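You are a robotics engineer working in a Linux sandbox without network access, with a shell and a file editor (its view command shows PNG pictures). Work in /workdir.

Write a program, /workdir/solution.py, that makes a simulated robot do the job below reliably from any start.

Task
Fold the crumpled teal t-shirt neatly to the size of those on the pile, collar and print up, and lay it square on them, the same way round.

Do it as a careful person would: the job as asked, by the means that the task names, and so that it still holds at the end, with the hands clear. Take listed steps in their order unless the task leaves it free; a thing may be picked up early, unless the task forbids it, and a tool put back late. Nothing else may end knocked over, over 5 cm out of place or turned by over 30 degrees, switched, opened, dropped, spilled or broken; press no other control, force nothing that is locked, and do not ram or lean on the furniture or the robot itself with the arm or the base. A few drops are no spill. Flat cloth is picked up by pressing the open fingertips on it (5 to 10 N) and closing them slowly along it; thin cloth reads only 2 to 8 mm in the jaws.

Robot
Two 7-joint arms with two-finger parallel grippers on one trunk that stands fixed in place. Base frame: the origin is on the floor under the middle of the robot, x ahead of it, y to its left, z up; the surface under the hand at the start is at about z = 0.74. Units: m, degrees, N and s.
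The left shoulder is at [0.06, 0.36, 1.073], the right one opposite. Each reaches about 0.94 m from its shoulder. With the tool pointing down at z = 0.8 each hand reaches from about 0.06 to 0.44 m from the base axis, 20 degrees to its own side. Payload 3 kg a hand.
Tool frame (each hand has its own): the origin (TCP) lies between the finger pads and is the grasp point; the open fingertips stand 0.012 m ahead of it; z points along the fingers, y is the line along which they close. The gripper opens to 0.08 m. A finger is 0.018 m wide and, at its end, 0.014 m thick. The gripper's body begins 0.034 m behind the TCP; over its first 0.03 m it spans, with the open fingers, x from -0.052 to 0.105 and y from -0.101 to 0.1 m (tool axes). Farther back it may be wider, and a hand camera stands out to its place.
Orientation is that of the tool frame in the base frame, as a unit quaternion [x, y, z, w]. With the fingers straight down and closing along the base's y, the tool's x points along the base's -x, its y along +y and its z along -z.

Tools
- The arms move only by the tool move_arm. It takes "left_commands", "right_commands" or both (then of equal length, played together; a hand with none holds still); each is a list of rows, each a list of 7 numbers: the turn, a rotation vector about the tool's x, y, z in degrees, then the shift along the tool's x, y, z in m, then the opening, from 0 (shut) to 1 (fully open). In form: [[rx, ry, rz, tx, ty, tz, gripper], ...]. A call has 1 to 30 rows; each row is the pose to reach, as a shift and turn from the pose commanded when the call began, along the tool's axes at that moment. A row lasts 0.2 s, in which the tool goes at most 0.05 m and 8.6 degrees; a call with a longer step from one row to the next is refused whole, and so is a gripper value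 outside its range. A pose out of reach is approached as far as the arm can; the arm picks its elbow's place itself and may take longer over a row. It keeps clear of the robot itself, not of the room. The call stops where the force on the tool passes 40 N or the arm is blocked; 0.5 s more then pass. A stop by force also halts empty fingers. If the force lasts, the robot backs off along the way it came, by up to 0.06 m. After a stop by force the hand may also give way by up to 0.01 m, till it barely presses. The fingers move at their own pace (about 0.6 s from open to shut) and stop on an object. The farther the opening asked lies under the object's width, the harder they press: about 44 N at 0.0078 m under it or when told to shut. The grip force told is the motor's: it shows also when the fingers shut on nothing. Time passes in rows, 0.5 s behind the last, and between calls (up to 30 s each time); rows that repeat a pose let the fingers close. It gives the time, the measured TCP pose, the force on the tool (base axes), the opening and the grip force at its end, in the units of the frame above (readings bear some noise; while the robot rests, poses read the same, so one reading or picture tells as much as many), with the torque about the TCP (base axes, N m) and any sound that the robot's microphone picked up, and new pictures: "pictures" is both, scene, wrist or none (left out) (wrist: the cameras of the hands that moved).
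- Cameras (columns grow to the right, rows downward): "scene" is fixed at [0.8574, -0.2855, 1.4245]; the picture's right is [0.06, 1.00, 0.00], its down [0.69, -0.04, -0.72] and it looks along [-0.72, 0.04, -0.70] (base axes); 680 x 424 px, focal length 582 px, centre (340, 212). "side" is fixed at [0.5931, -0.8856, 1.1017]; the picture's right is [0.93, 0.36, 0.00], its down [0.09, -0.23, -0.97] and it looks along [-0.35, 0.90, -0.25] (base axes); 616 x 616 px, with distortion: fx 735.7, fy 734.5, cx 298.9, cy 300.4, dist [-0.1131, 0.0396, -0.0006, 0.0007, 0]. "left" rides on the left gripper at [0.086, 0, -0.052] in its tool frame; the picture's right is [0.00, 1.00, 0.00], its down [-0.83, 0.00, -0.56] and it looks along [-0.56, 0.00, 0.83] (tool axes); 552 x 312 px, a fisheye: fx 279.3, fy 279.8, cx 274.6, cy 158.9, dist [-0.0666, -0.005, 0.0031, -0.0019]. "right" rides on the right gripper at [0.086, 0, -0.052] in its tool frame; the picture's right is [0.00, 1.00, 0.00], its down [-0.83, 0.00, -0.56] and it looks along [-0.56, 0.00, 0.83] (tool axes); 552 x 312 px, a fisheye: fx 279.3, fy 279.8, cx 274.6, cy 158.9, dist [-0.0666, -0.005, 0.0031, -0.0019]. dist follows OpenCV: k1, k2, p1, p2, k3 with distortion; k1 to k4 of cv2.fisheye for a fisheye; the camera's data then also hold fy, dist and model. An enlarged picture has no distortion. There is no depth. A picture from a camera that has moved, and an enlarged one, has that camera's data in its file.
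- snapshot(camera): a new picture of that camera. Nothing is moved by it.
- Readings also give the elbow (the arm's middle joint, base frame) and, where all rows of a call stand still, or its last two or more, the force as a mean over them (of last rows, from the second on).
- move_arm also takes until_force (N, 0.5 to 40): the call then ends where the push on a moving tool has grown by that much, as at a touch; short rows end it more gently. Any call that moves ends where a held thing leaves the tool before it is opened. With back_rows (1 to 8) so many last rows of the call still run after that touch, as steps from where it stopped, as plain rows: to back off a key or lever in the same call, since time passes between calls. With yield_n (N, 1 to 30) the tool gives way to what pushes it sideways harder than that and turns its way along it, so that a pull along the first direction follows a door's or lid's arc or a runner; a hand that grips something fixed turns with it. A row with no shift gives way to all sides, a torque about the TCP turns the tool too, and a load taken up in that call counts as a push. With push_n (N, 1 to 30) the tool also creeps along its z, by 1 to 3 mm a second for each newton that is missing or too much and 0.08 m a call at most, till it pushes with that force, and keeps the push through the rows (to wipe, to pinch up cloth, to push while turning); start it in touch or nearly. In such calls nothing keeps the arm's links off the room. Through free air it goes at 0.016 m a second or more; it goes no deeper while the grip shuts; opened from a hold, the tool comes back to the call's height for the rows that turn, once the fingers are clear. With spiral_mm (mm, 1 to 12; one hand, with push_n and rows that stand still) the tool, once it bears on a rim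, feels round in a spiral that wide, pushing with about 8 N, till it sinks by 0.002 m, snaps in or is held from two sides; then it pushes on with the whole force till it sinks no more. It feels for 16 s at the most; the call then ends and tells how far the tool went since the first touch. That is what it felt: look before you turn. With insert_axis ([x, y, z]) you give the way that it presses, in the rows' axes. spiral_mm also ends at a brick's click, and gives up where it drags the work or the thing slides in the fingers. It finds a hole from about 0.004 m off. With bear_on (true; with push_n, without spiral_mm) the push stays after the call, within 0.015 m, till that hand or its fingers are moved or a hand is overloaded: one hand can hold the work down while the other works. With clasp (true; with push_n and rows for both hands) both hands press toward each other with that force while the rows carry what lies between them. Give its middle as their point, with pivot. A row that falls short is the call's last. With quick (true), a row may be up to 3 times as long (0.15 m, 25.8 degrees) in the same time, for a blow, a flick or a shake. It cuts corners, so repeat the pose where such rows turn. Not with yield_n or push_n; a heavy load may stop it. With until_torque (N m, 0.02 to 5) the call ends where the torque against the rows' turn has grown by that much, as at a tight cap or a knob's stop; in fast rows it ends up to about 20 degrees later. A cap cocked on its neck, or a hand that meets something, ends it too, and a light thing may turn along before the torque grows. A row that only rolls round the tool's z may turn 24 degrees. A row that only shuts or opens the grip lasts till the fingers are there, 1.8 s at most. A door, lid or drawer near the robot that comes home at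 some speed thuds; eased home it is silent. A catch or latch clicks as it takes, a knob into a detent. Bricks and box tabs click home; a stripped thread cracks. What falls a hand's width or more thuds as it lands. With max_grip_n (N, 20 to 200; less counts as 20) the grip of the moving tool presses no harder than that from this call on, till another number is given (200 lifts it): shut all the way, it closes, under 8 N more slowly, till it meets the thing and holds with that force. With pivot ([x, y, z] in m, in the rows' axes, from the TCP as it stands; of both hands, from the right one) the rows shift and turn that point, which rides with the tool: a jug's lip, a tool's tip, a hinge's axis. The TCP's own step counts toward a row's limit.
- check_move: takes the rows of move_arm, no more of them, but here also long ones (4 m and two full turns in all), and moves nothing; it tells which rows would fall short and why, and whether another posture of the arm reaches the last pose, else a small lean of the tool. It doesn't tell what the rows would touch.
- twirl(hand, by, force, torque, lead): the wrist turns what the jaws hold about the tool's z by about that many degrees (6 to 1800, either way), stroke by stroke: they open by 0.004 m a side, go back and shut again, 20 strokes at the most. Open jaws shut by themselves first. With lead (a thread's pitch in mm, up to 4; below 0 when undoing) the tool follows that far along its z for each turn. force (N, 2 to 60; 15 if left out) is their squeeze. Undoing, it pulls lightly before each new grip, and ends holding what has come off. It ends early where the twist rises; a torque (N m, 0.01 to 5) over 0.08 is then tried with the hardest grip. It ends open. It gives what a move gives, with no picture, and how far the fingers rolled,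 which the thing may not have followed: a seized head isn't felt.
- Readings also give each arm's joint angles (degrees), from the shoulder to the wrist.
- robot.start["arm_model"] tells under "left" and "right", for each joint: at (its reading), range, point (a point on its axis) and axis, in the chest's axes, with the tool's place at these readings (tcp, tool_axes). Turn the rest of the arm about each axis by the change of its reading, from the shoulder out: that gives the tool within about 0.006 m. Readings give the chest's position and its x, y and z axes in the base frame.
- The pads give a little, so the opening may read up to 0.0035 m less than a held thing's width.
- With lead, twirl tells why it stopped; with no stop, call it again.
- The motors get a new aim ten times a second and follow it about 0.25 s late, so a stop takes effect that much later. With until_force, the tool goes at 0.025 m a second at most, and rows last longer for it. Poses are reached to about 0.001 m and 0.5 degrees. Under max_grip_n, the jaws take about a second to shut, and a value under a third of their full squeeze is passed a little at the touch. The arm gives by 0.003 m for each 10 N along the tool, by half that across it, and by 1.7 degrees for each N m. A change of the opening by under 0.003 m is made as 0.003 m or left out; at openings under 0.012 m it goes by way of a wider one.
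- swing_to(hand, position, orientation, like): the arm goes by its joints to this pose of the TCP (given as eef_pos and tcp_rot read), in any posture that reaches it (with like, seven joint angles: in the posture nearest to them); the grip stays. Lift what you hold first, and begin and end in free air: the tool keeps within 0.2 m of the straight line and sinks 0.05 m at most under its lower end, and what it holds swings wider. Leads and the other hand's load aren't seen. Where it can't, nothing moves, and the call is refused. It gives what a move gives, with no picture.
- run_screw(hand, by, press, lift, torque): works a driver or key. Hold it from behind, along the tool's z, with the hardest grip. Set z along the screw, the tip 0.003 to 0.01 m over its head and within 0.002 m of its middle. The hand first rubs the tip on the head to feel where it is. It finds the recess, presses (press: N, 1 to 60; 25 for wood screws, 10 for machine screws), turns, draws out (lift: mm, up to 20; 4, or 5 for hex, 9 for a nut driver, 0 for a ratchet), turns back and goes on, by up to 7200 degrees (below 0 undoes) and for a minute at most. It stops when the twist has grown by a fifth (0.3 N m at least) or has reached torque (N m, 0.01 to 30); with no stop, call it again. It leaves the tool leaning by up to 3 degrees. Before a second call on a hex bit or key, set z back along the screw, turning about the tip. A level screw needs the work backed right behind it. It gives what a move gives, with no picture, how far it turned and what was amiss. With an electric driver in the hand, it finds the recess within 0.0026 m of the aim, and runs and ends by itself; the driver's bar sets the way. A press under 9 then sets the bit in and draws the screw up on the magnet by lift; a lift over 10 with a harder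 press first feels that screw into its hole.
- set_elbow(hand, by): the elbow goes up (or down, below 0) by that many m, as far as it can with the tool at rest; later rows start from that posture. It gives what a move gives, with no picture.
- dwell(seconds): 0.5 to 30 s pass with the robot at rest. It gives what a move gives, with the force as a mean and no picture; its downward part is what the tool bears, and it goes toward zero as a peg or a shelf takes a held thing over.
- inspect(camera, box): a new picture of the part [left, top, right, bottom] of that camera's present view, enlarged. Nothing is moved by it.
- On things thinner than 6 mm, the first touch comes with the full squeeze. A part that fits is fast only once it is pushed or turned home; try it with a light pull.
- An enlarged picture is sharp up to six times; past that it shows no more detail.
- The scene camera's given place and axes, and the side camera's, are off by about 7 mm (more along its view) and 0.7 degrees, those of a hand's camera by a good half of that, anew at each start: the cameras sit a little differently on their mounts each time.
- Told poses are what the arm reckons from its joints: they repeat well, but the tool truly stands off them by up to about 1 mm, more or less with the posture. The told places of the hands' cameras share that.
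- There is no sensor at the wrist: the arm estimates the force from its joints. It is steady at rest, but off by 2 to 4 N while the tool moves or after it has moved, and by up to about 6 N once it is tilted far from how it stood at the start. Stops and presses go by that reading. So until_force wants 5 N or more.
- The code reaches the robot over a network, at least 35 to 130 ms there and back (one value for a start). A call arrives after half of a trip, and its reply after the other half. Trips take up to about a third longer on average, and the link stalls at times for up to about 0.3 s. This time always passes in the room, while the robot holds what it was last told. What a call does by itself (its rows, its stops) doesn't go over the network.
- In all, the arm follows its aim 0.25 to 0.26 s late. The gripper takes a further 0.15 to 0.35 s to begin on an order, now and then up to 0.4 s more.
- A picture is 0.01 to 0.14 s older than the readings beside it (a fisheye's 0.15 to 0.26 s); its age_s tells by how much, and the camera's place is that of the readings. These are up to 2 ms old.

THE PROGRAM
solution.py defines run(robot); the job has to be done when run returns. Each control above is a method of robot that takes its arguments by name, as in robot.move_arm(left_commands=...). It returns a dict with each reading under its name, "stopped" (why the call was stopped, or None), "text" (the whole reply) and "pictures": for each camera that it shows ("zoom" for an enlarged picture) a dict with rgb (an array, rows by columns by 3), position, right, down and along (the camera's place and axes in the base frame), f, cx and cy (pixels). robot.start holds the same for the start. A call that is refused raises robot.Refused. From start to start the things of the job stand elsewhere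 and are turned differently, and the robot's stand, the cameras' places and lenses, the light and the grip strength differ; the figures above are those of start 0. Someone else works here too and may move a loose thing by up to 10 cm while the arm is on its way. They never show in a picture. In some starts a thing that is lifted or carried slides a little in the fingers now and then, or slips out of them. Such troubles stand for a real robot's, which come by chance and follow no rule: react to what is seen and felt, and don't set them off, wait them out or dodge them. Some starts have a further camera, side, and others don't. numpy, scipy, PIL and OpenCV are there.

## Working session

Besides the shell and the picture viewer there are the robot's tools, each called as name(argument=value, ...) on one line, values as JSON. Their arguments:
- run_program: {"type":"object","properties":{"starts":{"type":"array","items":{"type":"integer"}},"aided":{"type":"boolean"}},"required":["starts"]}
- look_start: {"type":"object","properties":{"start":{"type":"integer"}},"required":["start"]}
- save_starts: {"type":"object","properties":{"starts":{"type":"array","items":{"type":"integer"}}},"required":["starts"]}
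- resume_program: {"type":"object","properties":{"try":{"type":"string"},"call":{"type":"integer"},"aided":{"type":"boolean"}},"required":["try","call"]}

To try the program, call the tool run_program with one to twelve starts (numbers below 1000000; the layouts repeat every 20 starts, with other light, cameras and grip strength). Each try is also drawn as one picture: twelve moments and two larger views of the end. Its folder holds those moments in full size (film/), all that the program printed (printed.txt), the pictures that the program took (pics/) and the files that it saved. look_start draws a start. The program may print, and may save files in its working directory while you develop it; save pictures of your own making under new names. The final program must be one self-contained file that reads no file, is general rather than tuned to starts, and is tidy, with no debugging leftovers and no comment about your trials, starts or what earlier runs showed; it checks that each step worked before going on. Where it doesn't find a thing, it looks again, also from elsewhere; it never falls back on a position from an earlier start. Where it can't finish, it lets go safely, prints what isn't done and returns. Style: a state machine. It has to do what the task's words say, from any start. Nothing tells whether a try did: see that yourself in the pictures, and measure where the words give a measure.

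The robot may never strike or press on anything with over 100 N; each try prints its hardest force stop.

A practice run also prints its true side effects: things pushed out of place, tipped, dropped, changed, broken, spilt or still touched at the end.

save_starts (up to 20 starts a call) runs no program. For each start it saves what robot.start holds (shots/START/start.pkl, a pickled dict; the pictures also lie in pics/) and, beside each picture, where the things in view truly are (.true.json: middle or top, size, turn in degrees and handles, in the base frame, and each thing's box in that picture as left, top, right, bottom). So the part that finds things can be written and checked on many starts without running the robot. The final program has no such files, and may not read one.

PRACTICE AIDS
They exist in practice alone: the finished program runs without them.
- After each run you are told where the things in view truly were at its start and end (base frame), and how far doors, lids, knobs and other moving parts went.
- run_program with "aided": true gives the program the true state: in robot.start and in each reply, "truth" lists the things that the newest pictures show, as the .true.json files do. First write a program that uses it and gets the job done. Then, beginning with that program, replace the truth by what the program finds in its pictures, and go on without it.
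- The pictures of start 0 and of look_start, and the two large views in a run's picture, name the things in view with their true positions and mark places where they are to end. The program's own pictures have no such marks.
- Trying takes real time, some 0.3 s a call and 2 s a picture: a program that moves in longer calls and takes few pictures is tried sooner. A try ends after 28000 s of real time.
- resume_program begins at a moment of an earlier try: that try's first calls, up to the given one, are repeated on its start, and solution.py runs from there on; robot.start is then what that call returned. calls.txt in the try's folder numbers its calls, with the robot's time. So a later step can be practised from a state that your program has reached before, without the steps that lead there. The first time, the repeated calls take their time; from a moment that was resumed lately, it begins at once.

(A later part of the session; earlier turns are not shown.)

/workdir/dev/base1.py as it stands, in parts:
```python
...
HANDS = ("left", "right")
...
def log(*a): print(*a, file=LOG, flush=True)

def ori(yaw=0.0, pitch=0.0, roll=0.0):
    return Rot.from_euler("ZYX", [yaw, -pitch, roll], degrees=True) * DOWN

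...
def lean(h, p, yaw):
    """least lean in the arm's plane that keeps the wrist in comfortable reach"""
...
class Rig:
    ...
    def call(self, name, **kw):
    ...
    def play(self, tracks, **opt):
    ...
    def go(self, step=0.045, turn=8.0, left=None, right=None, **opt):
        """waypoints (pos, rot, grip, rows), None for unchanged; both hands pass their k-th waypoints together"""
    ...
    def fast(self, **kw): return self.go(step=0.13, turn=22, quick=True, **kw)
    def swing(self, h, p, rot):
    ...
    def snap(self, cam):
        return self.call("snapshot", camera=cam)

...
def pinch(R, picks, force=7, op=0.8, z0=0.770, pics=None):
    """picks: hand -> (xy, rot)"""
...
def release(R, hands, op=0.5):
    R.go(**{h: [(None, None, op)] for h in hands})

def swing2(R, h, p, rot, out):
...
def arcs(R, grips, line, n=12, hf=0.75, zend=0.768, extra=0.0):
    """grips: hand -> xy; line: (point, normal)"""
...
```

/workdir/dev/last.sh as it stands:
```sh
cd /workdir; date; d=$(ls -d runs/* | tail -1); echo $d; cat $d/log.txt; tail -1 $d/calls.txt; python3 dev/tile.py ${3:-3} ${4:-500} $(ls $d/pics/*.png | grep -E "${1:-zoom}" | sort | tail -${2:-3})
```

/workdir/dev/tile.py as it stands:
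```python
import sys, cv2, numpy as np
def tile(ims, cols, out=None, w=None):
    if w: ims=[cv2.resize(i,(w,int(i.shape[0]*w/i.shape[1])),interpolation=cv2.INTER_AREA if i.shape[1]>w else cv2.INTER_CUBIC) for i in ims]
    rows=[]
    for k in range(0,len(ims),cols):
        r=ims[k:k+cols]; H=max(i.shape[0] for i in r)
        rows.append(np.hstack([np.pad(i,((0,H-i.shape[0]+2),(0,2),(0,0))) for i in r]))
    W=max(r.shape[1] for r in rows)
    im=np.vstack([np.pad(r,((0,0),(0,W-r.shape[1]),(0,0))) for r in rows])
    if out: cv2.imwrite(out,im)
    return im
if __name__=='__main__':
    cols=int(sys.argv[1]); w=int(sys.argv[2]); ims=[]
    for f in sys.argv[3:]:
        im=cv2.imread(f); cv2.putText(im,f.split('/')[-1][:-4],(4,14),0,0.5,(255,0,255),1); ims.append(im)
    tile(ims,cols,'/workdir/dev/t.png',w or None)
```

resume_program(try="runs/012_start0", call=146, aided=true)

```text
start 0: the program ran to its end; ended at 342 s after 49 calls; force stops 0; side effects: none; picture: runs/013_start0/film.png
truly, at the start (base frame, m): teal t-shirt middle [0.447, -0.359, 0.772], its own corners (two of the hem, then the upper outer ends) [[0.526, -0.354, 0.741], [0.454, -0.363, 0.741], [0.398, -0.261, 0.741], [0.502, -0.436, 0.741]], the middle of its top edge [0.363, -0.337, 0.745], 20% lying open; washing tub middle [0.595, -0.02, 0.775], turned 17.0 degrees
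truly, at the end (base frame, m): teal t-shirt middle [0.479, -0.779, 0.799], its own corners (two of the hem, then the upper outer ends) [[0.58, -0.678, 0.756], [0.573, -0.848, 0.801], [0.463, -0.775, 0.798], [0.55, -0.709, 0.803]], the middle of its top edge [0.569, -0.798, 0.792], 30% lying open; folded t-shirt middle [0.487, -0.78, 0.777], turned -88.0 degrees; folded t-shirt middle [0.497, -0.776, 0.756], turned -91.0 degrees; pile board middle [0.492, -0.775, 0.743], turned -90.0 degrees
```

```bash
cd /workdir; sh dev/last.sh "zoom|right" 5 3 500
```

```text
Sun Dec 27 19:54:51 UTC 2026
runs/013_start0
[1] swing_to 2s t=296.6  r:[0.5, -0.8, 0.95] F[0, -1, 1] w79.9
   joints [-43.8, 20.3, -1.2, 109.7, 0.1, 50.0, -45.2]
[2] move_arm 1s t=298.0  r:[0.47, -0.802, 0.881] F[-1, -2, 0] w27.8
[3] move_arm 3s t=299.4  r:[0.471, -0.802, 0.821] F[0, -1, 0] w27.8
[4] move_arm 4s t=300.2  r:[0.471, -0.802, 0.818] F[-1, -1, 0] w27.8
[5] move_arm 4s t=301.0  r:[0.471, -0.802, 0.815] F[-1, 0, 0] w27.8
[6] move_arm 4s t=301.7  r:[0.471, -0.802, 0.812] F[0, -1, 2] w27.8
[7] move_arm 4s t=302.5  r:[0.471, -0.802, 0.81] F[0, 0, 4] w27.8
[8] move_arm 5s t=303.3  r:[0.471, -0.802, 0.809] F[-1, 0, 6] w27.8
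[9] move_arm 15s t=306.1  r:[0.471, -0.802, 0.812] F[-1, 0, 2] w79.5
     [[0.58, -0.677, 0.761], [0.573, -0.846, 0.802], [0.461, -0.773, 0.792], [0.551, -0.715, 0.803]] [0.567, -0.792, 0.792] 0.29 0.832
[10] move_arm 6s t=307.4  r:[0.469, -0.78, 1.15] F[1, -1, -2] w79.5
[11] inspect 1s t=307.4 
     [[0.58, -0.677, 0.761], [0.574, -0.846, 0.802], [0.462, -0.775, 0.798], [0.551, -0.715, 0.803]] [0.568, -0.792, 0.792] 0.29 0.834
[12] move_arm 1s t=308.7  r:[0.521, -0.802, 0.881] F[-1, -1, 0] w27.8
[13] move_arm 4s t=310.2  r:[0.521, -0.802, 0.821] F[0, -2, 1] w27.8
[14] move_arm 3s t=311.0  r:[0.521, -0.802, 0.818] F[0, -1, 0] w27.8
[15] move_arm 3s t=311.8  r:[0.521, -0.802, 0.815] F[1, -1, 2] w27.8
[16] move_arm 3s t=312.6  r:[0.521, -0.802, 0.813] F[0, -1, 2] w27.8
[17] move_arm 3s t=313.4  r:[0.521, -0.802, 0.81] F[0, -1, 2] w27.8
[18] move_arm 4s t=314.1  r:[0.522, -0.802, 0.808] F[-2, 0, 5] w27.8
[19] move_arm 4s t=314.9  r:[0.522, -0.802, 0.808] F[-2, 0, 8] w27.8
[20] move_arm 13s t=317.8  r:[0.522, -0.802, 0.811] F[-1, 0, 2] w79.5
     [[0.579, -0.677, 0.758], [0.573, -0.849, 0.802], [0.463, -0.775, 0.8], [0.549, -0.71, 0.803]] [0.569, -0.798, 0.793] 0.29 0.825
[21] move_arm 5s t=319.2  r:[0.469, -0.78, 1.15] F[0, 0, -1] w79.5
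[22] inspect 1s t=319.2 
     [[0.578, -0.676, 0.757], [0.573, -0.848, 0.801], [0.463, -0.775, 0.8], [0.55, -0.709, 0.803]] [0.569, -0.798, 0.792] 0.29 0.826
[23] move_arm 1s t=320.7  r:[0.385, -0.829, 0.877] F[-1, -2, 0] w39.6
[24] move_arm 2s t=321.9  r:[0.386, -0.829, 0.818] F[-1, -1, 0] w39.6
[25] move_arm 3s t=322.6  r:[0.386, -0.829, 0.814] F[-1, -1, 0] w39.6
[26] move_arm 3s t=323.4  r:[0.386, -0.829, 0.811] F[0, -1, 1] w39.6
[27] move_arm 4s t=324.5  r:[0.386, -0.829, 0.81] F[-1, -1, 3] w39.6
[28] move_arm 3s t=325.2  r:[0.386, -0.829, 0.808] F[-2, 0, 8] w39.6
[29] move_arm 3s t=326.0  r:[0.386, -0.83, 0.808] F[-2, 0, 13] w39.6
[30] move_arm 3s t=326.8  r:[0.385, -0.75, 0.875] F[-1, -3, -2] w39.6
[31] move_arm 3s t=328.0  r:[0.386, -0.749, 0.818] F[-1, -1, 1] w39.6
[32] move_arm 3s t=328.8  r:[0.386, -0.749, 0.814] F[-1, 0, 0] w39.6
[33] move_arm 3s t=329.5  r:[0.386, -0.749, 0.811] F[-1, 0, 2] w39.6
[34] move_arm 4s t=330.5  r:[0.386, -0.749, 0.809] F[0, -1, 0] w39.6
[35] move_arm 3s t=331.2  r:[0.386, -0.749, 0.807] F[0, -1, 3] w39.6
[36] move_arm 4s t=332.0  r:[0.387, -0.749, 0.806] F[-2, 0, 6] w40.0
[37] move_arm 5s t=332.9  r:[0.386, -0.749, 0.806] F[-2, -1, 10] w40.0
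[38] move_arm 5s t=333.7  r:[0.386, -0.749, 0.805] F[-5, 2, 22] w40.0
[39] move_arm 5s t=334.5  r:[0.47, -0.79, 0.878] F[-1, -1, 0] w39.6
[40] move_arm 4s t=335.7  r:[0.471, -0.79, 0.818] F[0, -1, 1] w39.6
[41] move_arm 3s t=336.4  r:[0.471, -0.789, 0.815] F[0, 0, 1] w39.6
[42] move_arm 3s t=337.2  r:[0.471, -0.789, 0.812] F[0, -1, 3] w39.6
[43] move_arm 3s t=338.0  r:[0.471, -0.789, 0.81] F[-1, 0, 4] w39.6
[44] move_arm 3s t=338.8  r:[0.472, -0.79, 0.809] F[-1, 1, 7] w39.6
[45] move_arm 3s t=339.6  r:[0.472, -0.79, 0.808] F[-2, 2, 12] w39.6
[46] move_arm 4s t=340.3  r:[0.472, -0.79, 0.808] F[-2, 2, 14] w39.6
[47] move_arm 5s t=342.0  r:[0.47, -0.78, 1.15] F[1, 0, -2] w79.5
[48] inspect 1s t=342.0 
     [[0.58, -0.678, 0.756], [0.573, -0.848, 0.801], [0.463, -0.775, 0.798], [0.55, -0.709, 0.803]] [0.569, -0.798, 0.792] 0.3 0.827
[49] snapshot 1s t=342.0 
     [[0.58, -0.678, 0.756], [0.573, -0.848, 0.801], [0.463, -0.775, 0.798], [0.55, -0.709, 0.803]] [0.569, -0.798, 0.792] 0.3 0.827
195 342.1 s snapshot
```

View /workdir/dev/t.png

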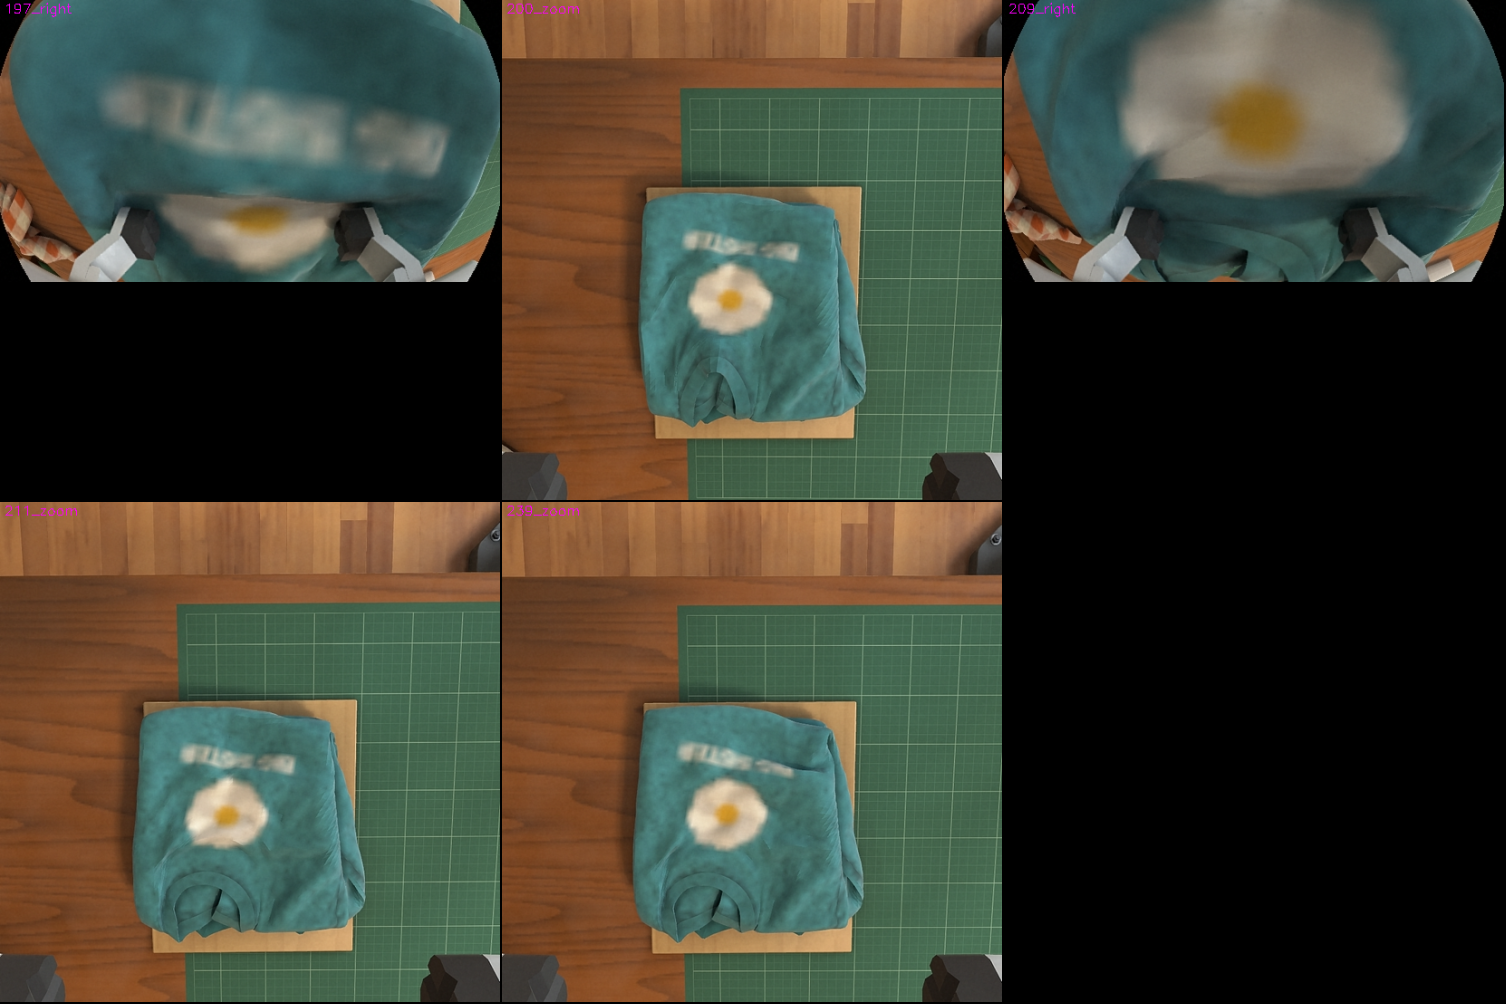

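```bash
cd /workdir; python3 dev/ov.py 0.45,0.80,-0.35,0.0,0.0007,0.765 runs/012_start0/pics/170_zoom.png; cat > dev/e4.py <<'E'
def peek(R):
    R.fast(right=[([R.pos["right"][0], R.pos["right"][1], 0.92],), ([0.47, -0.78, 1.15], ori(0, -28), 1.0)])
    R.call("inspect", camera="right", box=[156, 10, 396, 250])
def run(robot):
    R = Rig(robot)
    b = np.array([0.625, -0.255])
    o = ori(0, 0, 7)
    log(o.apply([0,0,1]), o.apply([0,1,0]))
    swing2(R, "right", [*b, 0.92], o, 0)
    if not pinch(R, {"right": (b, o)}, op=0.8, pics="wrist"): return
    R.go(right=[([0.61, -0.30, 0.80], ori(0, 0, 20)), ([0.52, -0.42, 0.81],), ([0.49, -0.55, 0.83],)], step=0.035, pictures="wrist")
    R.snap("side")
    R.go(right=[([0.487, -0.64, 0.87],), ([0.487, -0.72, 0.87],)], step=0.03, pictures="wrist")
    R.snap("side")
    R.go(right=[([0.487, -0.80, 0.85],), ([0.487, -0.865, 0.812],)], step=0.03, pictures="both")
    release(R, ["right"], 0.6)
    peek(R)
E
cat dev/base1.py dev/e4.py > solution.py; python3 -c "
exec(open('/workdir/dev/base1.py').read().replace('log.txt','/tmp/l'))
o=ori(0,0,7);print(o.apply([0,0,1]), o.apply([0,1,0]))"
```

```text
[ 0.          0.12186934 -0.99254615] [0.         0.99254615 0.12186934]
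```

View /workdir/dev/t.png

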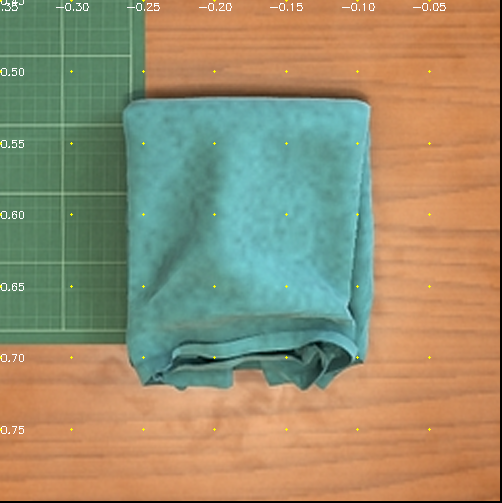

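resume_program(try="runs/012_start0", call=133, aided=true)

```text
start 0: the program ran to its end; ended at 286 s after 14 calls; force stops 0; side effects: none; picture: runs/014_start0/film.png
truly, at the start (base frame, m): teal t-shirt middle [0.447, -0.359, 0.772], its own corners (two of the hem, then the upper outer ends) [[0.526, -0.354, 0.741], [0.454, -0.363, 0.741], [0.398, -0.261, 0.741], [0.502, -0.436, 0.741]], the middle of its top edge [0.363, -0.337, 0.745], 20% lying open; washing tub middle [0.595, -0.02, 0.775], turned 17.0 degrees
truly, at the end (base frame, m): teal t-shirt middle [0.486, -0.795, 0.802], its own corners (two of the hem, then the upper outer ends) [[0.59, -0.807, 0.789], [0.596, -0.746, 0.789], [0.462, -0.788, 0.8], [0.49, -0.806, 0.804]], the middle of its top edge [0.574, -0.769, 0.789], 26% lying open; folded t-shirt middle [0.487, -0.78, 0.777], turned -88.0 degrees; folded t-shirt middle [0.497, -0.776, 0.756], turned -91.0 degrees; pile board middle [0.492, -0.775, 0.743], turned -90.0 degrees
```

```bash
cd /workdir; sh dev/last.sh "zoom|right|side" 9 3 500
```

```text
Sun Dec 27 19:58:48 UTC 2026
runs/014_start0
[ 0.          0.12186934 -0.99254615] [0.         0.99254615 0.12186934]
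[1] swing_to 2s t=271.2  r:[0.625, -0.255, 0.92] F[-1, -1, 0] w79.5
   joints [15.3, 15.7, -6.1, 122.2, 13.1, 41.7, -0.2] [0.221, -0.325, 1.355]
[2] move_arm 1s t=272.4  r:[0.625, -0.255, 0.8] F[0, -2, -1] w63.6
[3] move_arm 4s t=273.5  r:[0.625, -0.256, 0.771] F[0, -1, 1] w63.6
[4] move_arm 5s t=274.5  r:[0.626, -0.256, 0.759] F[-1, -1, 6] w63.6
[5] snapshot 1s t=274.5 
     [[0.737, -0.206, 0.744], [0.74, -0.143, 0.742], [0.602, -0.173, 0.748], [0.632, -0.188, 0.749]] [0.727, -0.173, 0.742] 0.25 0.779
[6] move_arm 14s t=276.9  r:[0.626, -0.255, 0.76] F[-1, 1, 8] w7.8
     [[0.736, -0.219, 0.744], [0.737, -0.155, 0.742], [0.599, -0.191, 0.75], [0.63, -0.205, 0.753]] [0.726, -0.185, 0.742] 0.24 0.783
[7] move_arm 13s t=279.7  r:[0.491, -0.551, 0.831] F[0, 0, -2] w7.0
     [[0.584, -0.547, 0.754], [0.6, -0.48, 0.742], [0.466, -0.511, 0.756], [0.493, -0.517, 0.774]] [0.584, -0.509, 0.745] 0.21 0.845
[8] snapshot 1s t=279.7 
     [[0.584, -0.547, 0.754], [0.6, -0.48, 0.742], [0.466, -0.511, 0.755], [0.493, -0.517, 0.774]] [0.584, -0.509, 0.745] 0.21 0.845
[9] move_arm 9s t=281.8  r:[0.489, -0.721, 0.87] F[0, 1, -1] w7.0
     [[0.578, -0.71, 0.791], [0.596, -0.664, 0.754], [0.463, -0.683, 0.791], [0.49, -0.688, 0.811]] [0.573, -0.679, 0.771] 0.17 0.884
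[10] snapshot 1s t=281.8 
     [[0.578, -0.711, 0.791], [0.596, -0.665, 0.754], [0.463, -0.683, 0.791], [0.49, -0.688, 0.811]] [0.573, -0.679, 0.771] 0.18 0.884
[11] move_arm 10s t=283.6  r:[0.49, -0.866, 0.814] F[-1, 2, 1] w7.4
     [[0.589, -0.807, 0.789], [0.596, -0.746, 0.789], [0.464, -0.791, 0.801], [0.491, -0.812, 0.803]] [0.574, -0.77, 0.789] 0.24 0.833
[12] move_arm 6s t=284.9  r:[0.49, -0.866, 0.813] F[0, 0, -1] w47.4
[13] move_arm 4s t=286.0  r:[0.471, -0.782, 1.151] F[1, -1, -3] w79.9
[14] inspect 1s t=286.0 
     [[0.59, -0.807, 0.789], [0.596, -0.746, 0.789], [0.462, -0.788, 0.8], [0.49, -0.806, 0.804]] [0.574, -0.769, 0.789] 0.26 0.832
147 286.1 s inspect
```

View /workdir/dev/t.png

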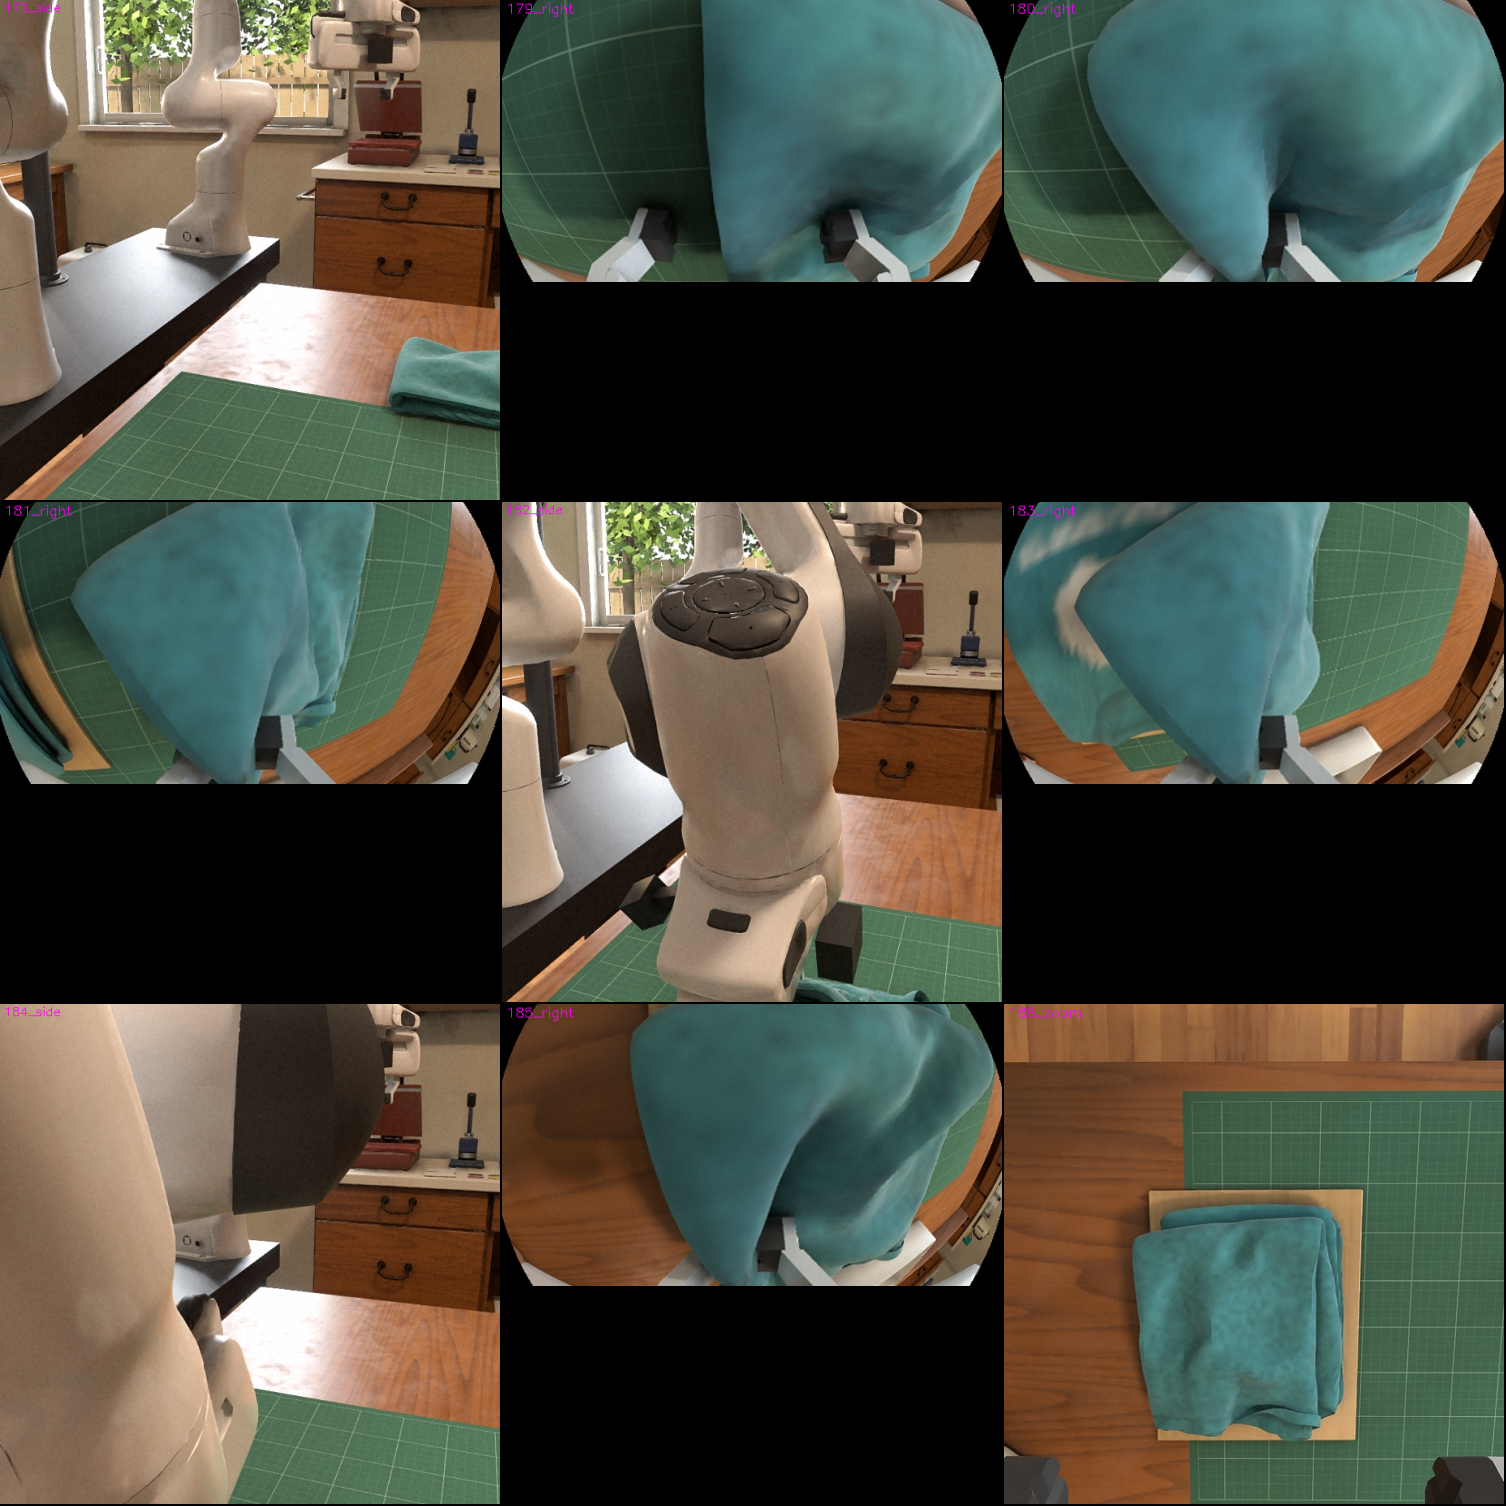

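```bash
cd /workdir; cat > dev/e4.py <<'E'
def peek(R):
    R.fast(right=[([R.pos["right"][0], R.pos["right"][1], 0.92],), ([0.47, -0.78, 1.15], ori(0, -28), 1.0)])
    R.call("inspect", camera="right", box=[156, 10, 396, 250])
def run(robot):
    R = Rig(robot)
    b = np.array([0.625, -0.10])
    o = ori(0, 0, -7)
    R.fast(left=[([0.40, 0.30, 1.1],)])
    swing2(R, "right", [*b, 0.92], o, 0)
    if not pinch(R, {"right": (b, o)}, op=0.8, pics="wrist"): return
    R.go(right=[([0.62, -0.12, 0.83], ori(0, 0, -20)), ([0.615, -0.18, 0.89], ori(0, 0, -10)), ([0.61, -0.26, 0.915], ori(0, 0, 5))], step=0.03, pictures="wrist")
    R.snap("side")
    R.go(right=[([0.60, -0.35, 0.89], ori(0, 0, 20)), ([0.55, -0.43, 0.84],), ([0.49, -0.55, 0.83],)], step=0.035, pictures="wrist")
    R.go(right=[([0.487, -0.64, 0.86],), ([0.487, -0.72, 0.86],), ([0.487, -0.80, 0.84],), ([0.487, -0.85, 0.812],)], step=0.03, pictures="wrist")
    release(R, ["right"], 0.6)
    peek(R)
E
cat dev/base1.py dev/e4.py > solution.py
```

```text
(no output)
```

resume_program(try="runs/012_start0", call=133, aided=true)

```text
start 0: the program ran to its end; ended at 291 s after 16 calls; force stops 0; side effects: none; picture: runs/015_start0/film.png
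truly, at the start (base frame, m): teal t-shirt middle [0.447, -0.359, 0.772], its own corners (two of the hem, then the upper outer ends) [[0.526, -0.354, 0.741], [0.454, -0.363, 0.741], [0.398, -0.261, 0.741], [0.502, -0.436, 0.741]], the middle of its top edge [0.363, -0.337, 0.745], 20% lying open; washing tub middle [0.595, -0.02, 0.775], turned 17.0 degrees
truly, at the end (base frame, m): teal t-shirt middle [0.49, -0.769, 0.796], its own corners (two of the hem, then the upper outer ends) [[0.575, -0.644, 0.742], [0.599, -0.802, 0.811], [0.47, -0.756, 0.792], [0.472, -0.671, 0.758]], the middle of its top edge [0.585, -0.772, 0.803], 28% lying open; folded t-shirt middle [0.487, -0.809, 0.777], turned -87.0 degrees; folded t-shirt middle [0.497, -0.785, 0.756], turned -91.0 degrees; pile board middle [0.492, -0.775, 0.743], turned -90.0 degrees
```

```bash
cd /workdir; sh dev/last.sh "zoom|right|side" 6 3 450; cp dev/t.png dev/t1.png; cat > dev/e4.py <<'E'
def run(robot):
    R = Rig(robot)
    a, b = np.array([0.70, -0.115]), np.array([0.70, -0.24])
    oa, ob = ori(-90, 16), ori(90, 14)
    oa = lean("left", [*a, 0.755], -90); log(oa.apply([0,0,1]))
    swing2(R, "left", [a[0], a[1] + 0.04, 0.92], oa, 0)
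    swing2(R, "right", [b[0], b[1] - 0.04, 0.92], ob, 0)
    if not pinch(R, {"left": (a, oa), "right": (b, ob)}, op=0.6, pics="wrist"): return
    R.play(arcs(R, {"left": a, "right": b}, (np.array([0.51, 0]), np.array([1.0, 0])), n=18, hf=0.7, zend=0.775), pictures="both")
    R.snap("side")
    release(R, HANDS, 0.35)
    R.go(left=[(R.pos["left"] + [-0.03, 0.01, 0.0],), (R.pos["left"] + [-0.03, 0.02, 0.08],)], right=[(R.pos["right"] + [-0.03, -0.01, 0],), (R.pos["right"] + [-0.03, -0.02, 0.08],)])
    R.fast(left=[([0.42, 0.15, 1.0], ori(-45))])
    R.swing("right", [0.45, -0.2, 1.15], ori(0, -28))
    R.call("inspect", camera="right", box=[156, 10, 396, 250])
    R.snap("side")
E
cat dev/base1.py dev/e4.py > solution.py
```

```text
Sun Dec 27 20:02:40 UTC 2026
runs/015_start0
[1] move_arm 1s t=269.2  l:[0.4, 0.301, 1.1] F[2, -2, 1] w79.9
[2] swing_to 2s t=272.1  r:[0.625, -0.1, 0.92] F[-1, -1, -1] w79.5
   joints [30.6, 24.4, -4.9, 107.7, -5.4, 51.3, 29.9] [0.24, -0.2611, 1.327]
[3] move_arm 1s t=273.2  r:[0.625, -0.101, 0.8] F[0, -3, -2] w63.6
[4] move_arm 5s t=274.5  r:[0.626, -0.1, 0.769] F[0, -2, 0] w63.6
[5] move_arm 5s t=275.5  r:[0.625, -0.101, 0.758] F[-1, -1, 3] w63.6
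[6] move_arm 4s t=276.3  r:[0.626, -0.101, 0.758] F[-3, -2, 4] w63.6
[7] move_arm 4s t=277.1  r:[0.626, -0.101, 0.758] F[-4, -2, 7] w63.6
[8] snapshot 1s t=277.1 
     [[0.738, -0.206, 0.744], [0.739, -0.144, 0.742], [0.603, -0.174, 0.749], [0.632, -0.19, 0.755]] [0.727, -0.172, 0.742] 0.25 0.78
[9] move_arm 15s t=279.4  r:[0.626, -0.1, 0.759] F[-1, -3, 8] w8.9
     [[0.738, -0.185, 0.744], [0.738, -0.123, 0.742], [0.604, -0.152, 0.749], [0.633, -0.168, 0.755]] [0.727, -0.151, 0.742] 0.23 0.78
[10] move_arm 16s t=282.1  r:[0.611, -0.26, 0.915] F[-1, -1, 0] w8.5
     [[0.717, -0.242, 0.742], [0.684, -0.216, 0.843], [0.589, -0.275, 0.818], [0.615, -0.248, 0.756]] [0.685, -0.225, 0.827] 0.12 0.93
[11] snapshot 2s t=282.1 
     [[0.717, -0.242, 0.742], [0.687, -0.218, 0.843], [0.59, -0.275, 0.818], [0.615, -0.248, 0.756]] [0.69, -0.227, 0.83] 0.12 0.93
[12] move_arm 17s t=285.0  r:[0.493, -0.552, 0.83] F[1, 1, 1] w8.5
     [[0.622, -0.411, 0.742], [0.595, -0.53, 0.77], [0.48, -0.487, 0.766], [0.515, -0.415, 0.757]] [0.586, -0.516, 0.755] 0.22 0.855
[13] move_arm 21s t=287.9  r:[0.492, -0.851, 0.814] F[-1, 2, 2] w8.9
     [[0.576, -0.643, 0.742], [0.599, -0.799, 0.816], [0.47, -0.757, 0.792], [0.472, -0.667, 0.771]] [0.583, -0.772, 0.806] 0.26 0.848
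[14] move_arm 8s t=289.1  r:[0.491, -0.851, 0.812] F[-1, -1, -1] w47.7
[15] move_arm 7s t=290.8  r:[0.473, -0.782, 1.15] F[0, 0, -3] w79.9
[16] inspect 1s t=290.8 
     [[0.575, -0.644, 0.742], [0.599, -0.802, 0.811], [0.47, -0.756, 0.792], [0.472, -0.671, 0.758]] [0.585, -0.772, 0.803] 0.28 0.827
149 290.9 s inspect
```

resume_program(try="runs/011_start0", call=116, aided=true)

```text
start 0: the program ran to its end; ended at 272 s after 18 calls; force stops 0; side effects: none; picture: runs/016_start0/film.png
truly, at the start (base frame, m): teal t-shirt middle [0.447, -0.359, 0.772], its own corners (two of the hem, then the upper outer ends) [[0.526, -0.354, 0.741], [0.454, -0.363, 0.741], [0.398, -0.261, 0.741], [0.502, -0.436, 0.741]], the middle of its top edge [0.363, -0.337, 0.745], 20% lying open; washing tub middle [0.595, -0.02, 0.775], turned 17.0 degrees
truly, at the end (base frame, m): teal t-shirt middle [0.383, -0.177, 0.758], its own corners (two of the hem, then the upper outer ends) [[0.335, -0.198, 0.748], [0.347, -0.153, 0.751], [0.367, -0.174, 0.767], [0.288, -0.193, 0.741]], the middle of its top edge [0.342, -0.171, 0.789], 25% lying open
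```

```bash
cd /workdir; sh dev/last.sh "zoom|right|side" 6 3 450
```

```text
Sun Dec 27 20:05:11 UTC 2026
runs/016_start0
[ 0.19426357 -0.14417999 -0.97029573]
[1] swing_to 2s t=245.1  l:[0.7, -0.076, 0.919] F[2, -2, 0] w79.9
   joints [31.8, 43.0, 3.1, 81.3, -2.1, 42.1, -54.9] [0.2921, 0.2109, 1.2481]
[2] swing_to 3s t=249.5  r:[0.7, -0.28, 0.921] F[-1, 0, 0] w79.9
   joints [-6.8, 26.8, 12.3, 106.0, 11.3, 47.3, -93.4] [0.275, -0.368, 1.3191]
[3] move_arm 1s t=250.7  l:[0.701, -0.115, 0.802] F[3, -1, 0] w47.7 r:[0.7, -0.24, 0.8] F[-2, 0, -1] w48.1
[4] move_arm 2s t=251.8  l:[0.701, -0.114, 0.771] F[0, -3, 2] w47.7 r:[0.7, -0.24, 0.77] F[0, 0, 1] w48.1
[5] move_arm 4s t=252.8  l:[0.702, -0.115, 0.764] F[0, -1, 10] w47.7 r:[0.7, -0.24, 0.758] F[-1, 1, 3] w48.1
[6] move_arm 4s t=253.6  l:[0.702, -0.115, 0.764] F[1, -2, 9] w47.7 r:[0.7, -0.24, 0.758] F[-1, 1, 5] w48.1
[7] move_arm 4s t=254.4  l:[0.702, -0.115, 0.764] F[1, -2, 9] w47.7 r:[0.7, -0.24, 0.758] F[-2, 1, 7] w48.1
[8] snapshot 1s t=254.4 
     [[0.32, -0.196, 0.761], [0.327, -0.158, 0.76], [0.617, -0.176, 0.751], [0.645, -0.192, 0.759]] [0.742, -0.176, 0.743] 0.5 0.78
[9] snapshot 1s t=254.4 
     [[0.32, -0.196, 0.761], [0.327, -0.158, 0.76], [0.617, -0.176, 0.751], [0.645, -0.192, 0.759]] [0.742, -0.176, 0.743] 0.5 0.78
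[10] move_arm 28s t=260.1  l:[0.702, -0.115, 0.76] F[1, -3, 4] w3.0 r:[0.701, -0.239, 0.758] F[-1, 0, 7] w3.7
     [[0.339, -0.195, 0.762], [0.346, -0.158, 0.76], [0.634, -0.174, 0.753], [0.666, -0.194, 0.759]] [0.742, -0.186, 0.747] 0.47 0.779
[11] move_arm 25s t=263.9  l:[0.332, -0.116, 0.818] F[1, -2, 1] w3.0 r:[0.334, -0.241, 0.821] F[-1, 1, -1] w3.3
   ! right hand out of reach, approached as far as the arm can: row 16 (row 16: the arm would meet the other arm; short by 0.004 m and 0.0 degrees)
     [[0.335, -0.2, 0.749], [0.346, -0.155, 0.754], [0.367, -0.175, 0.766], [0.295, -0.207, 0.757]] [0.369, -0.19, 0.806] 0.21 0.829
   off left 0.045 [66.6, 23.8, -7.4, 135.0, -18.1, 8.6, -12.0]
   off right 0.048 [6.1, -2.3, 24.4, 169.5, 67.8, 14.0, -125.6]
[12] snapshot 2s t=263.9 
     [[0.335, -0.2, 0.749], [0.346, -0.155, 0.754], [0.367, -0.175, 0.766], [0.292, -0.206, 0.758]] [0.369, -0.19, 0.806] 0.21 0.829
[13] move_arm 6s t=265.2  l:[0.332, -0.116, 0.818] F[1, -3, 1] w27.8 r:[0.334, -0.241, 0.821] F[-1, 1, -1] w28.5
[14] move_arm 6s t=266.4  l:[0.302, -0.1, 0.857] F[1, -1, -1] w27.8 r:[0.303, -0.251, 0.822] F[-1, 1, 0] w28.5
   ! right hand out of reach, approached as far as the arm can: row 2 (row 2: joint 4 at its end (1 is at the shoulder); short by 0.039 m and 0.0 degrees)
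   off left 0.041 [69.9, 14.6, -8.6, 141.3, -18.9, 11.8, -9.8]
   off right 0.08 [-6.6, -7.5, 40.5, 173.7, 76.6, 17.0, -130.8]
[15] move_arm 6s t=267.6  l:[0.42, 0.149, 1.001] F[0, -5, 0] w27.8
[16] swing_to 3s t=271.9  r:[0.45, -0.2, 1.15] F[1, -1, -2] w28.5
   joints [32.5, -7.6, -13.8, 113.1, 7.4, 100.7, 18.9]
[17] inspect 1s t=271.9 
     [[0.335, -0.198, 0.748], [0.347, -0.153, 0.751], [0.367, -0.174, 0.767], [0.288, -0.193, 0.741]] [0.342, -0.171, 0.789] 0.25 0.815
[18] snapshot 1s t=271.9 
     [[0.335, -0.198, 0.748], [0.347, -0.153, 0.751], [0.367, -0.174, 0.767], [0.288, -0.193, 0.741]] [0.342, -0.171, 0.789] 0.25 0.815
134 272.1 s snapshot
```

View /workdir/dev/t1.png

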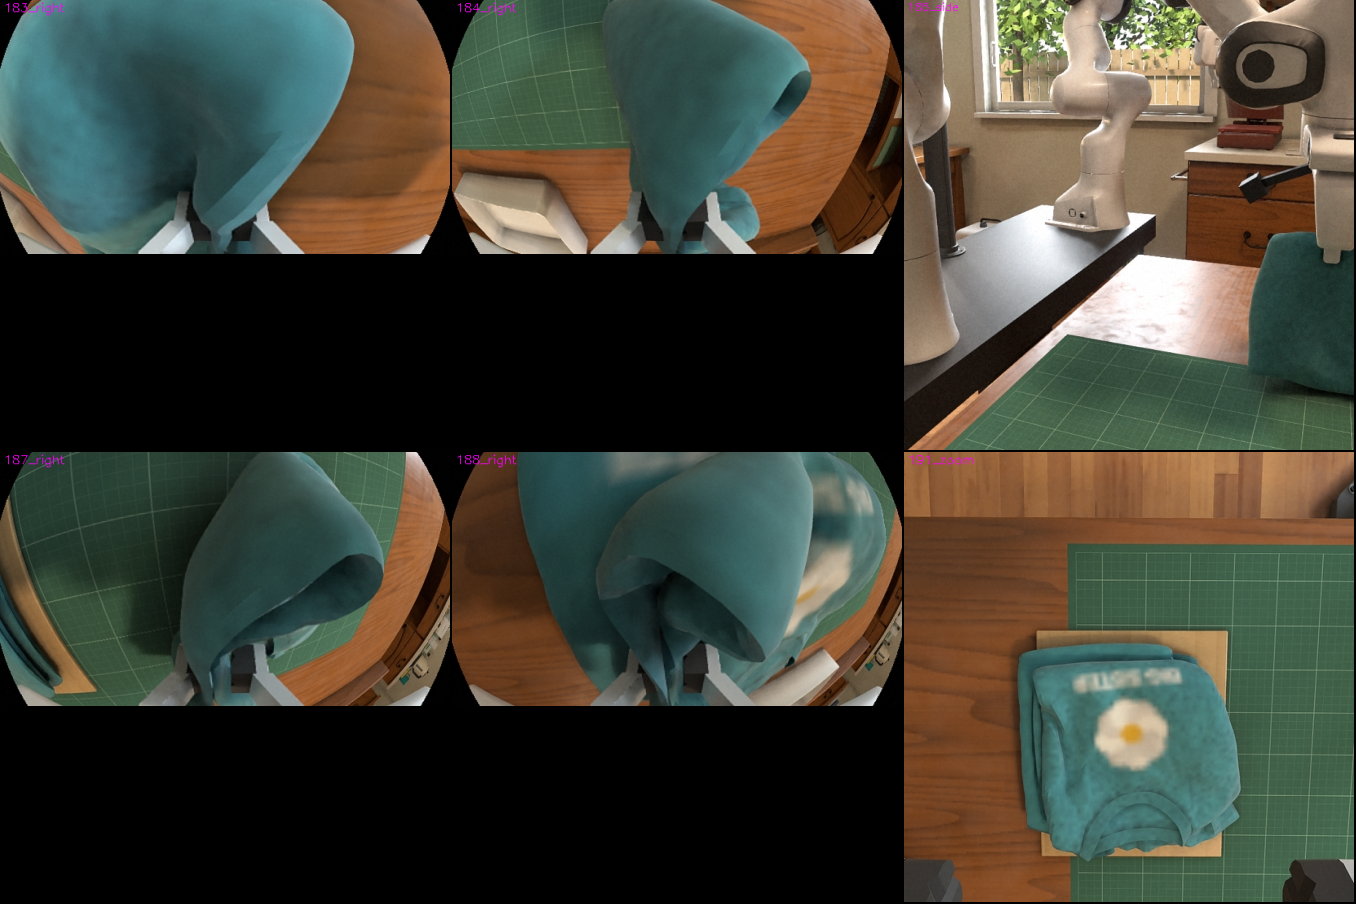

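View /workdir/dev/t.png

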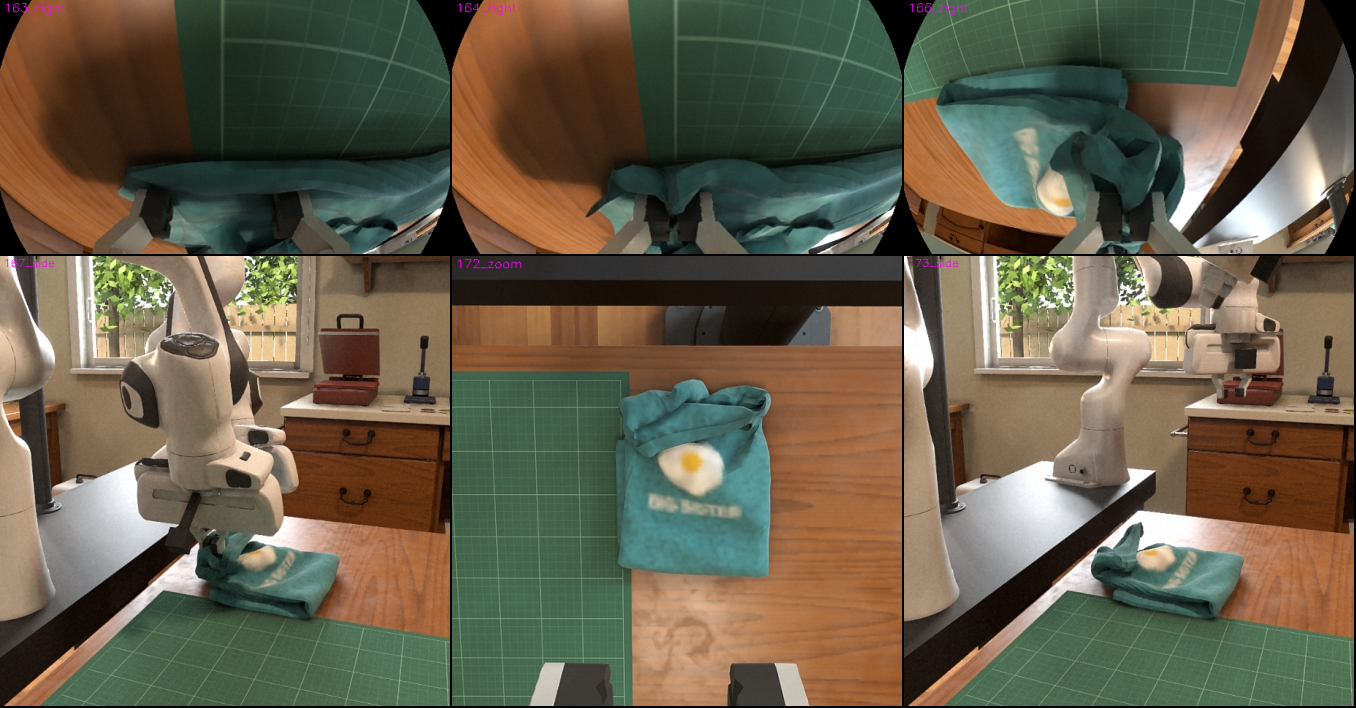

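```bash
cd /workdir; cat > dev/e4.py <<'E'
def run(robot):
    R = Rig(robot)
    a, b = np.array([0.522, -0.115]), np.array([0.522, -0.24])
    oa, ob = ori(-90, 14), ori(90, 14)
    swing2(R, "right", [b[0], b[1] - 0.04, 0.92], ob, 0)
    swing2(R, "left", [a[0], a[1] + 0.04, 0.92], oa, 0)
    if not pinch(R, {"left": (a, oa), "right": (b, ob)}, op=0.6, pics="wrist"): return
    def both(*w, **k): return R.go(left=[([x, a[1] + 0.002, z],) for x, z in w], right=[([x, b[1] - 0.002, z],) for x, z in w], **k)
    both((0.50, 0.85), (0.42, 0.97), (0.38, 0.99), pictures="both")
    R.snap("side")
    both((0.42, 0.96), (0.52, 0.89), (0.62, 0.80), (0.66, 0.772), step=0.03, pictures="both")
    release(R, HANDS, 0.5)
    R.go(left=[(R.pos["left"] + [0.01, 0.01, 0.08],)], right=[(R.pos["right"] + [0.01, -0.01, 0.08],)])
    R.fast(left=[([0.42, 0.15, 1.0], ori(-45))])
    R.swing("right", [0.52, -0.2, 1.15], ori(0, -28))
    R.call("inspect", camera="right", box=[156, 10, 396, 250])
    R.snap("side")
E
cat dev/base1.py dev/e4.py > solution.py
```

```text
(no output)
```

resume_program(try="runs/012_start0", call=133, aided=true)

```text
start 0: the program ran to its end; ended at 294 s after 17 calls; force stops 0; side effects: none; picture: runs/017_start0/film.png
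truly, at the start (base frame, m): teal t-shirt middle [0.447, -0.359, 0.772], its own corners (two of the hem, then the upper outer ends) [[0.526, -0.354, 0.741], [0.454, -0.363, 0.741], [0.398, -0.261, 0.741], [0.502, -0.436, 0.741]], the middle of its top edge [0.363, -0.337, 0.745], 20% lying open; washing tub middle [0.595, -0.02, 0.775], turned 17.0 degrees
truly, at the end (base frame, m): teal t-shirt middle [0.569, -0.174, 0.754], its own corners (two of the hem, then the upper outer ends) [[0.483, -0.241, 0.745], [0.48, -0.092, 0.742], [0.517, -0.143, 0.745], [0.552, -0.206, 0.766]], the middle of its top edge [0.461, -0.184, 0.742], 32% lying open
```

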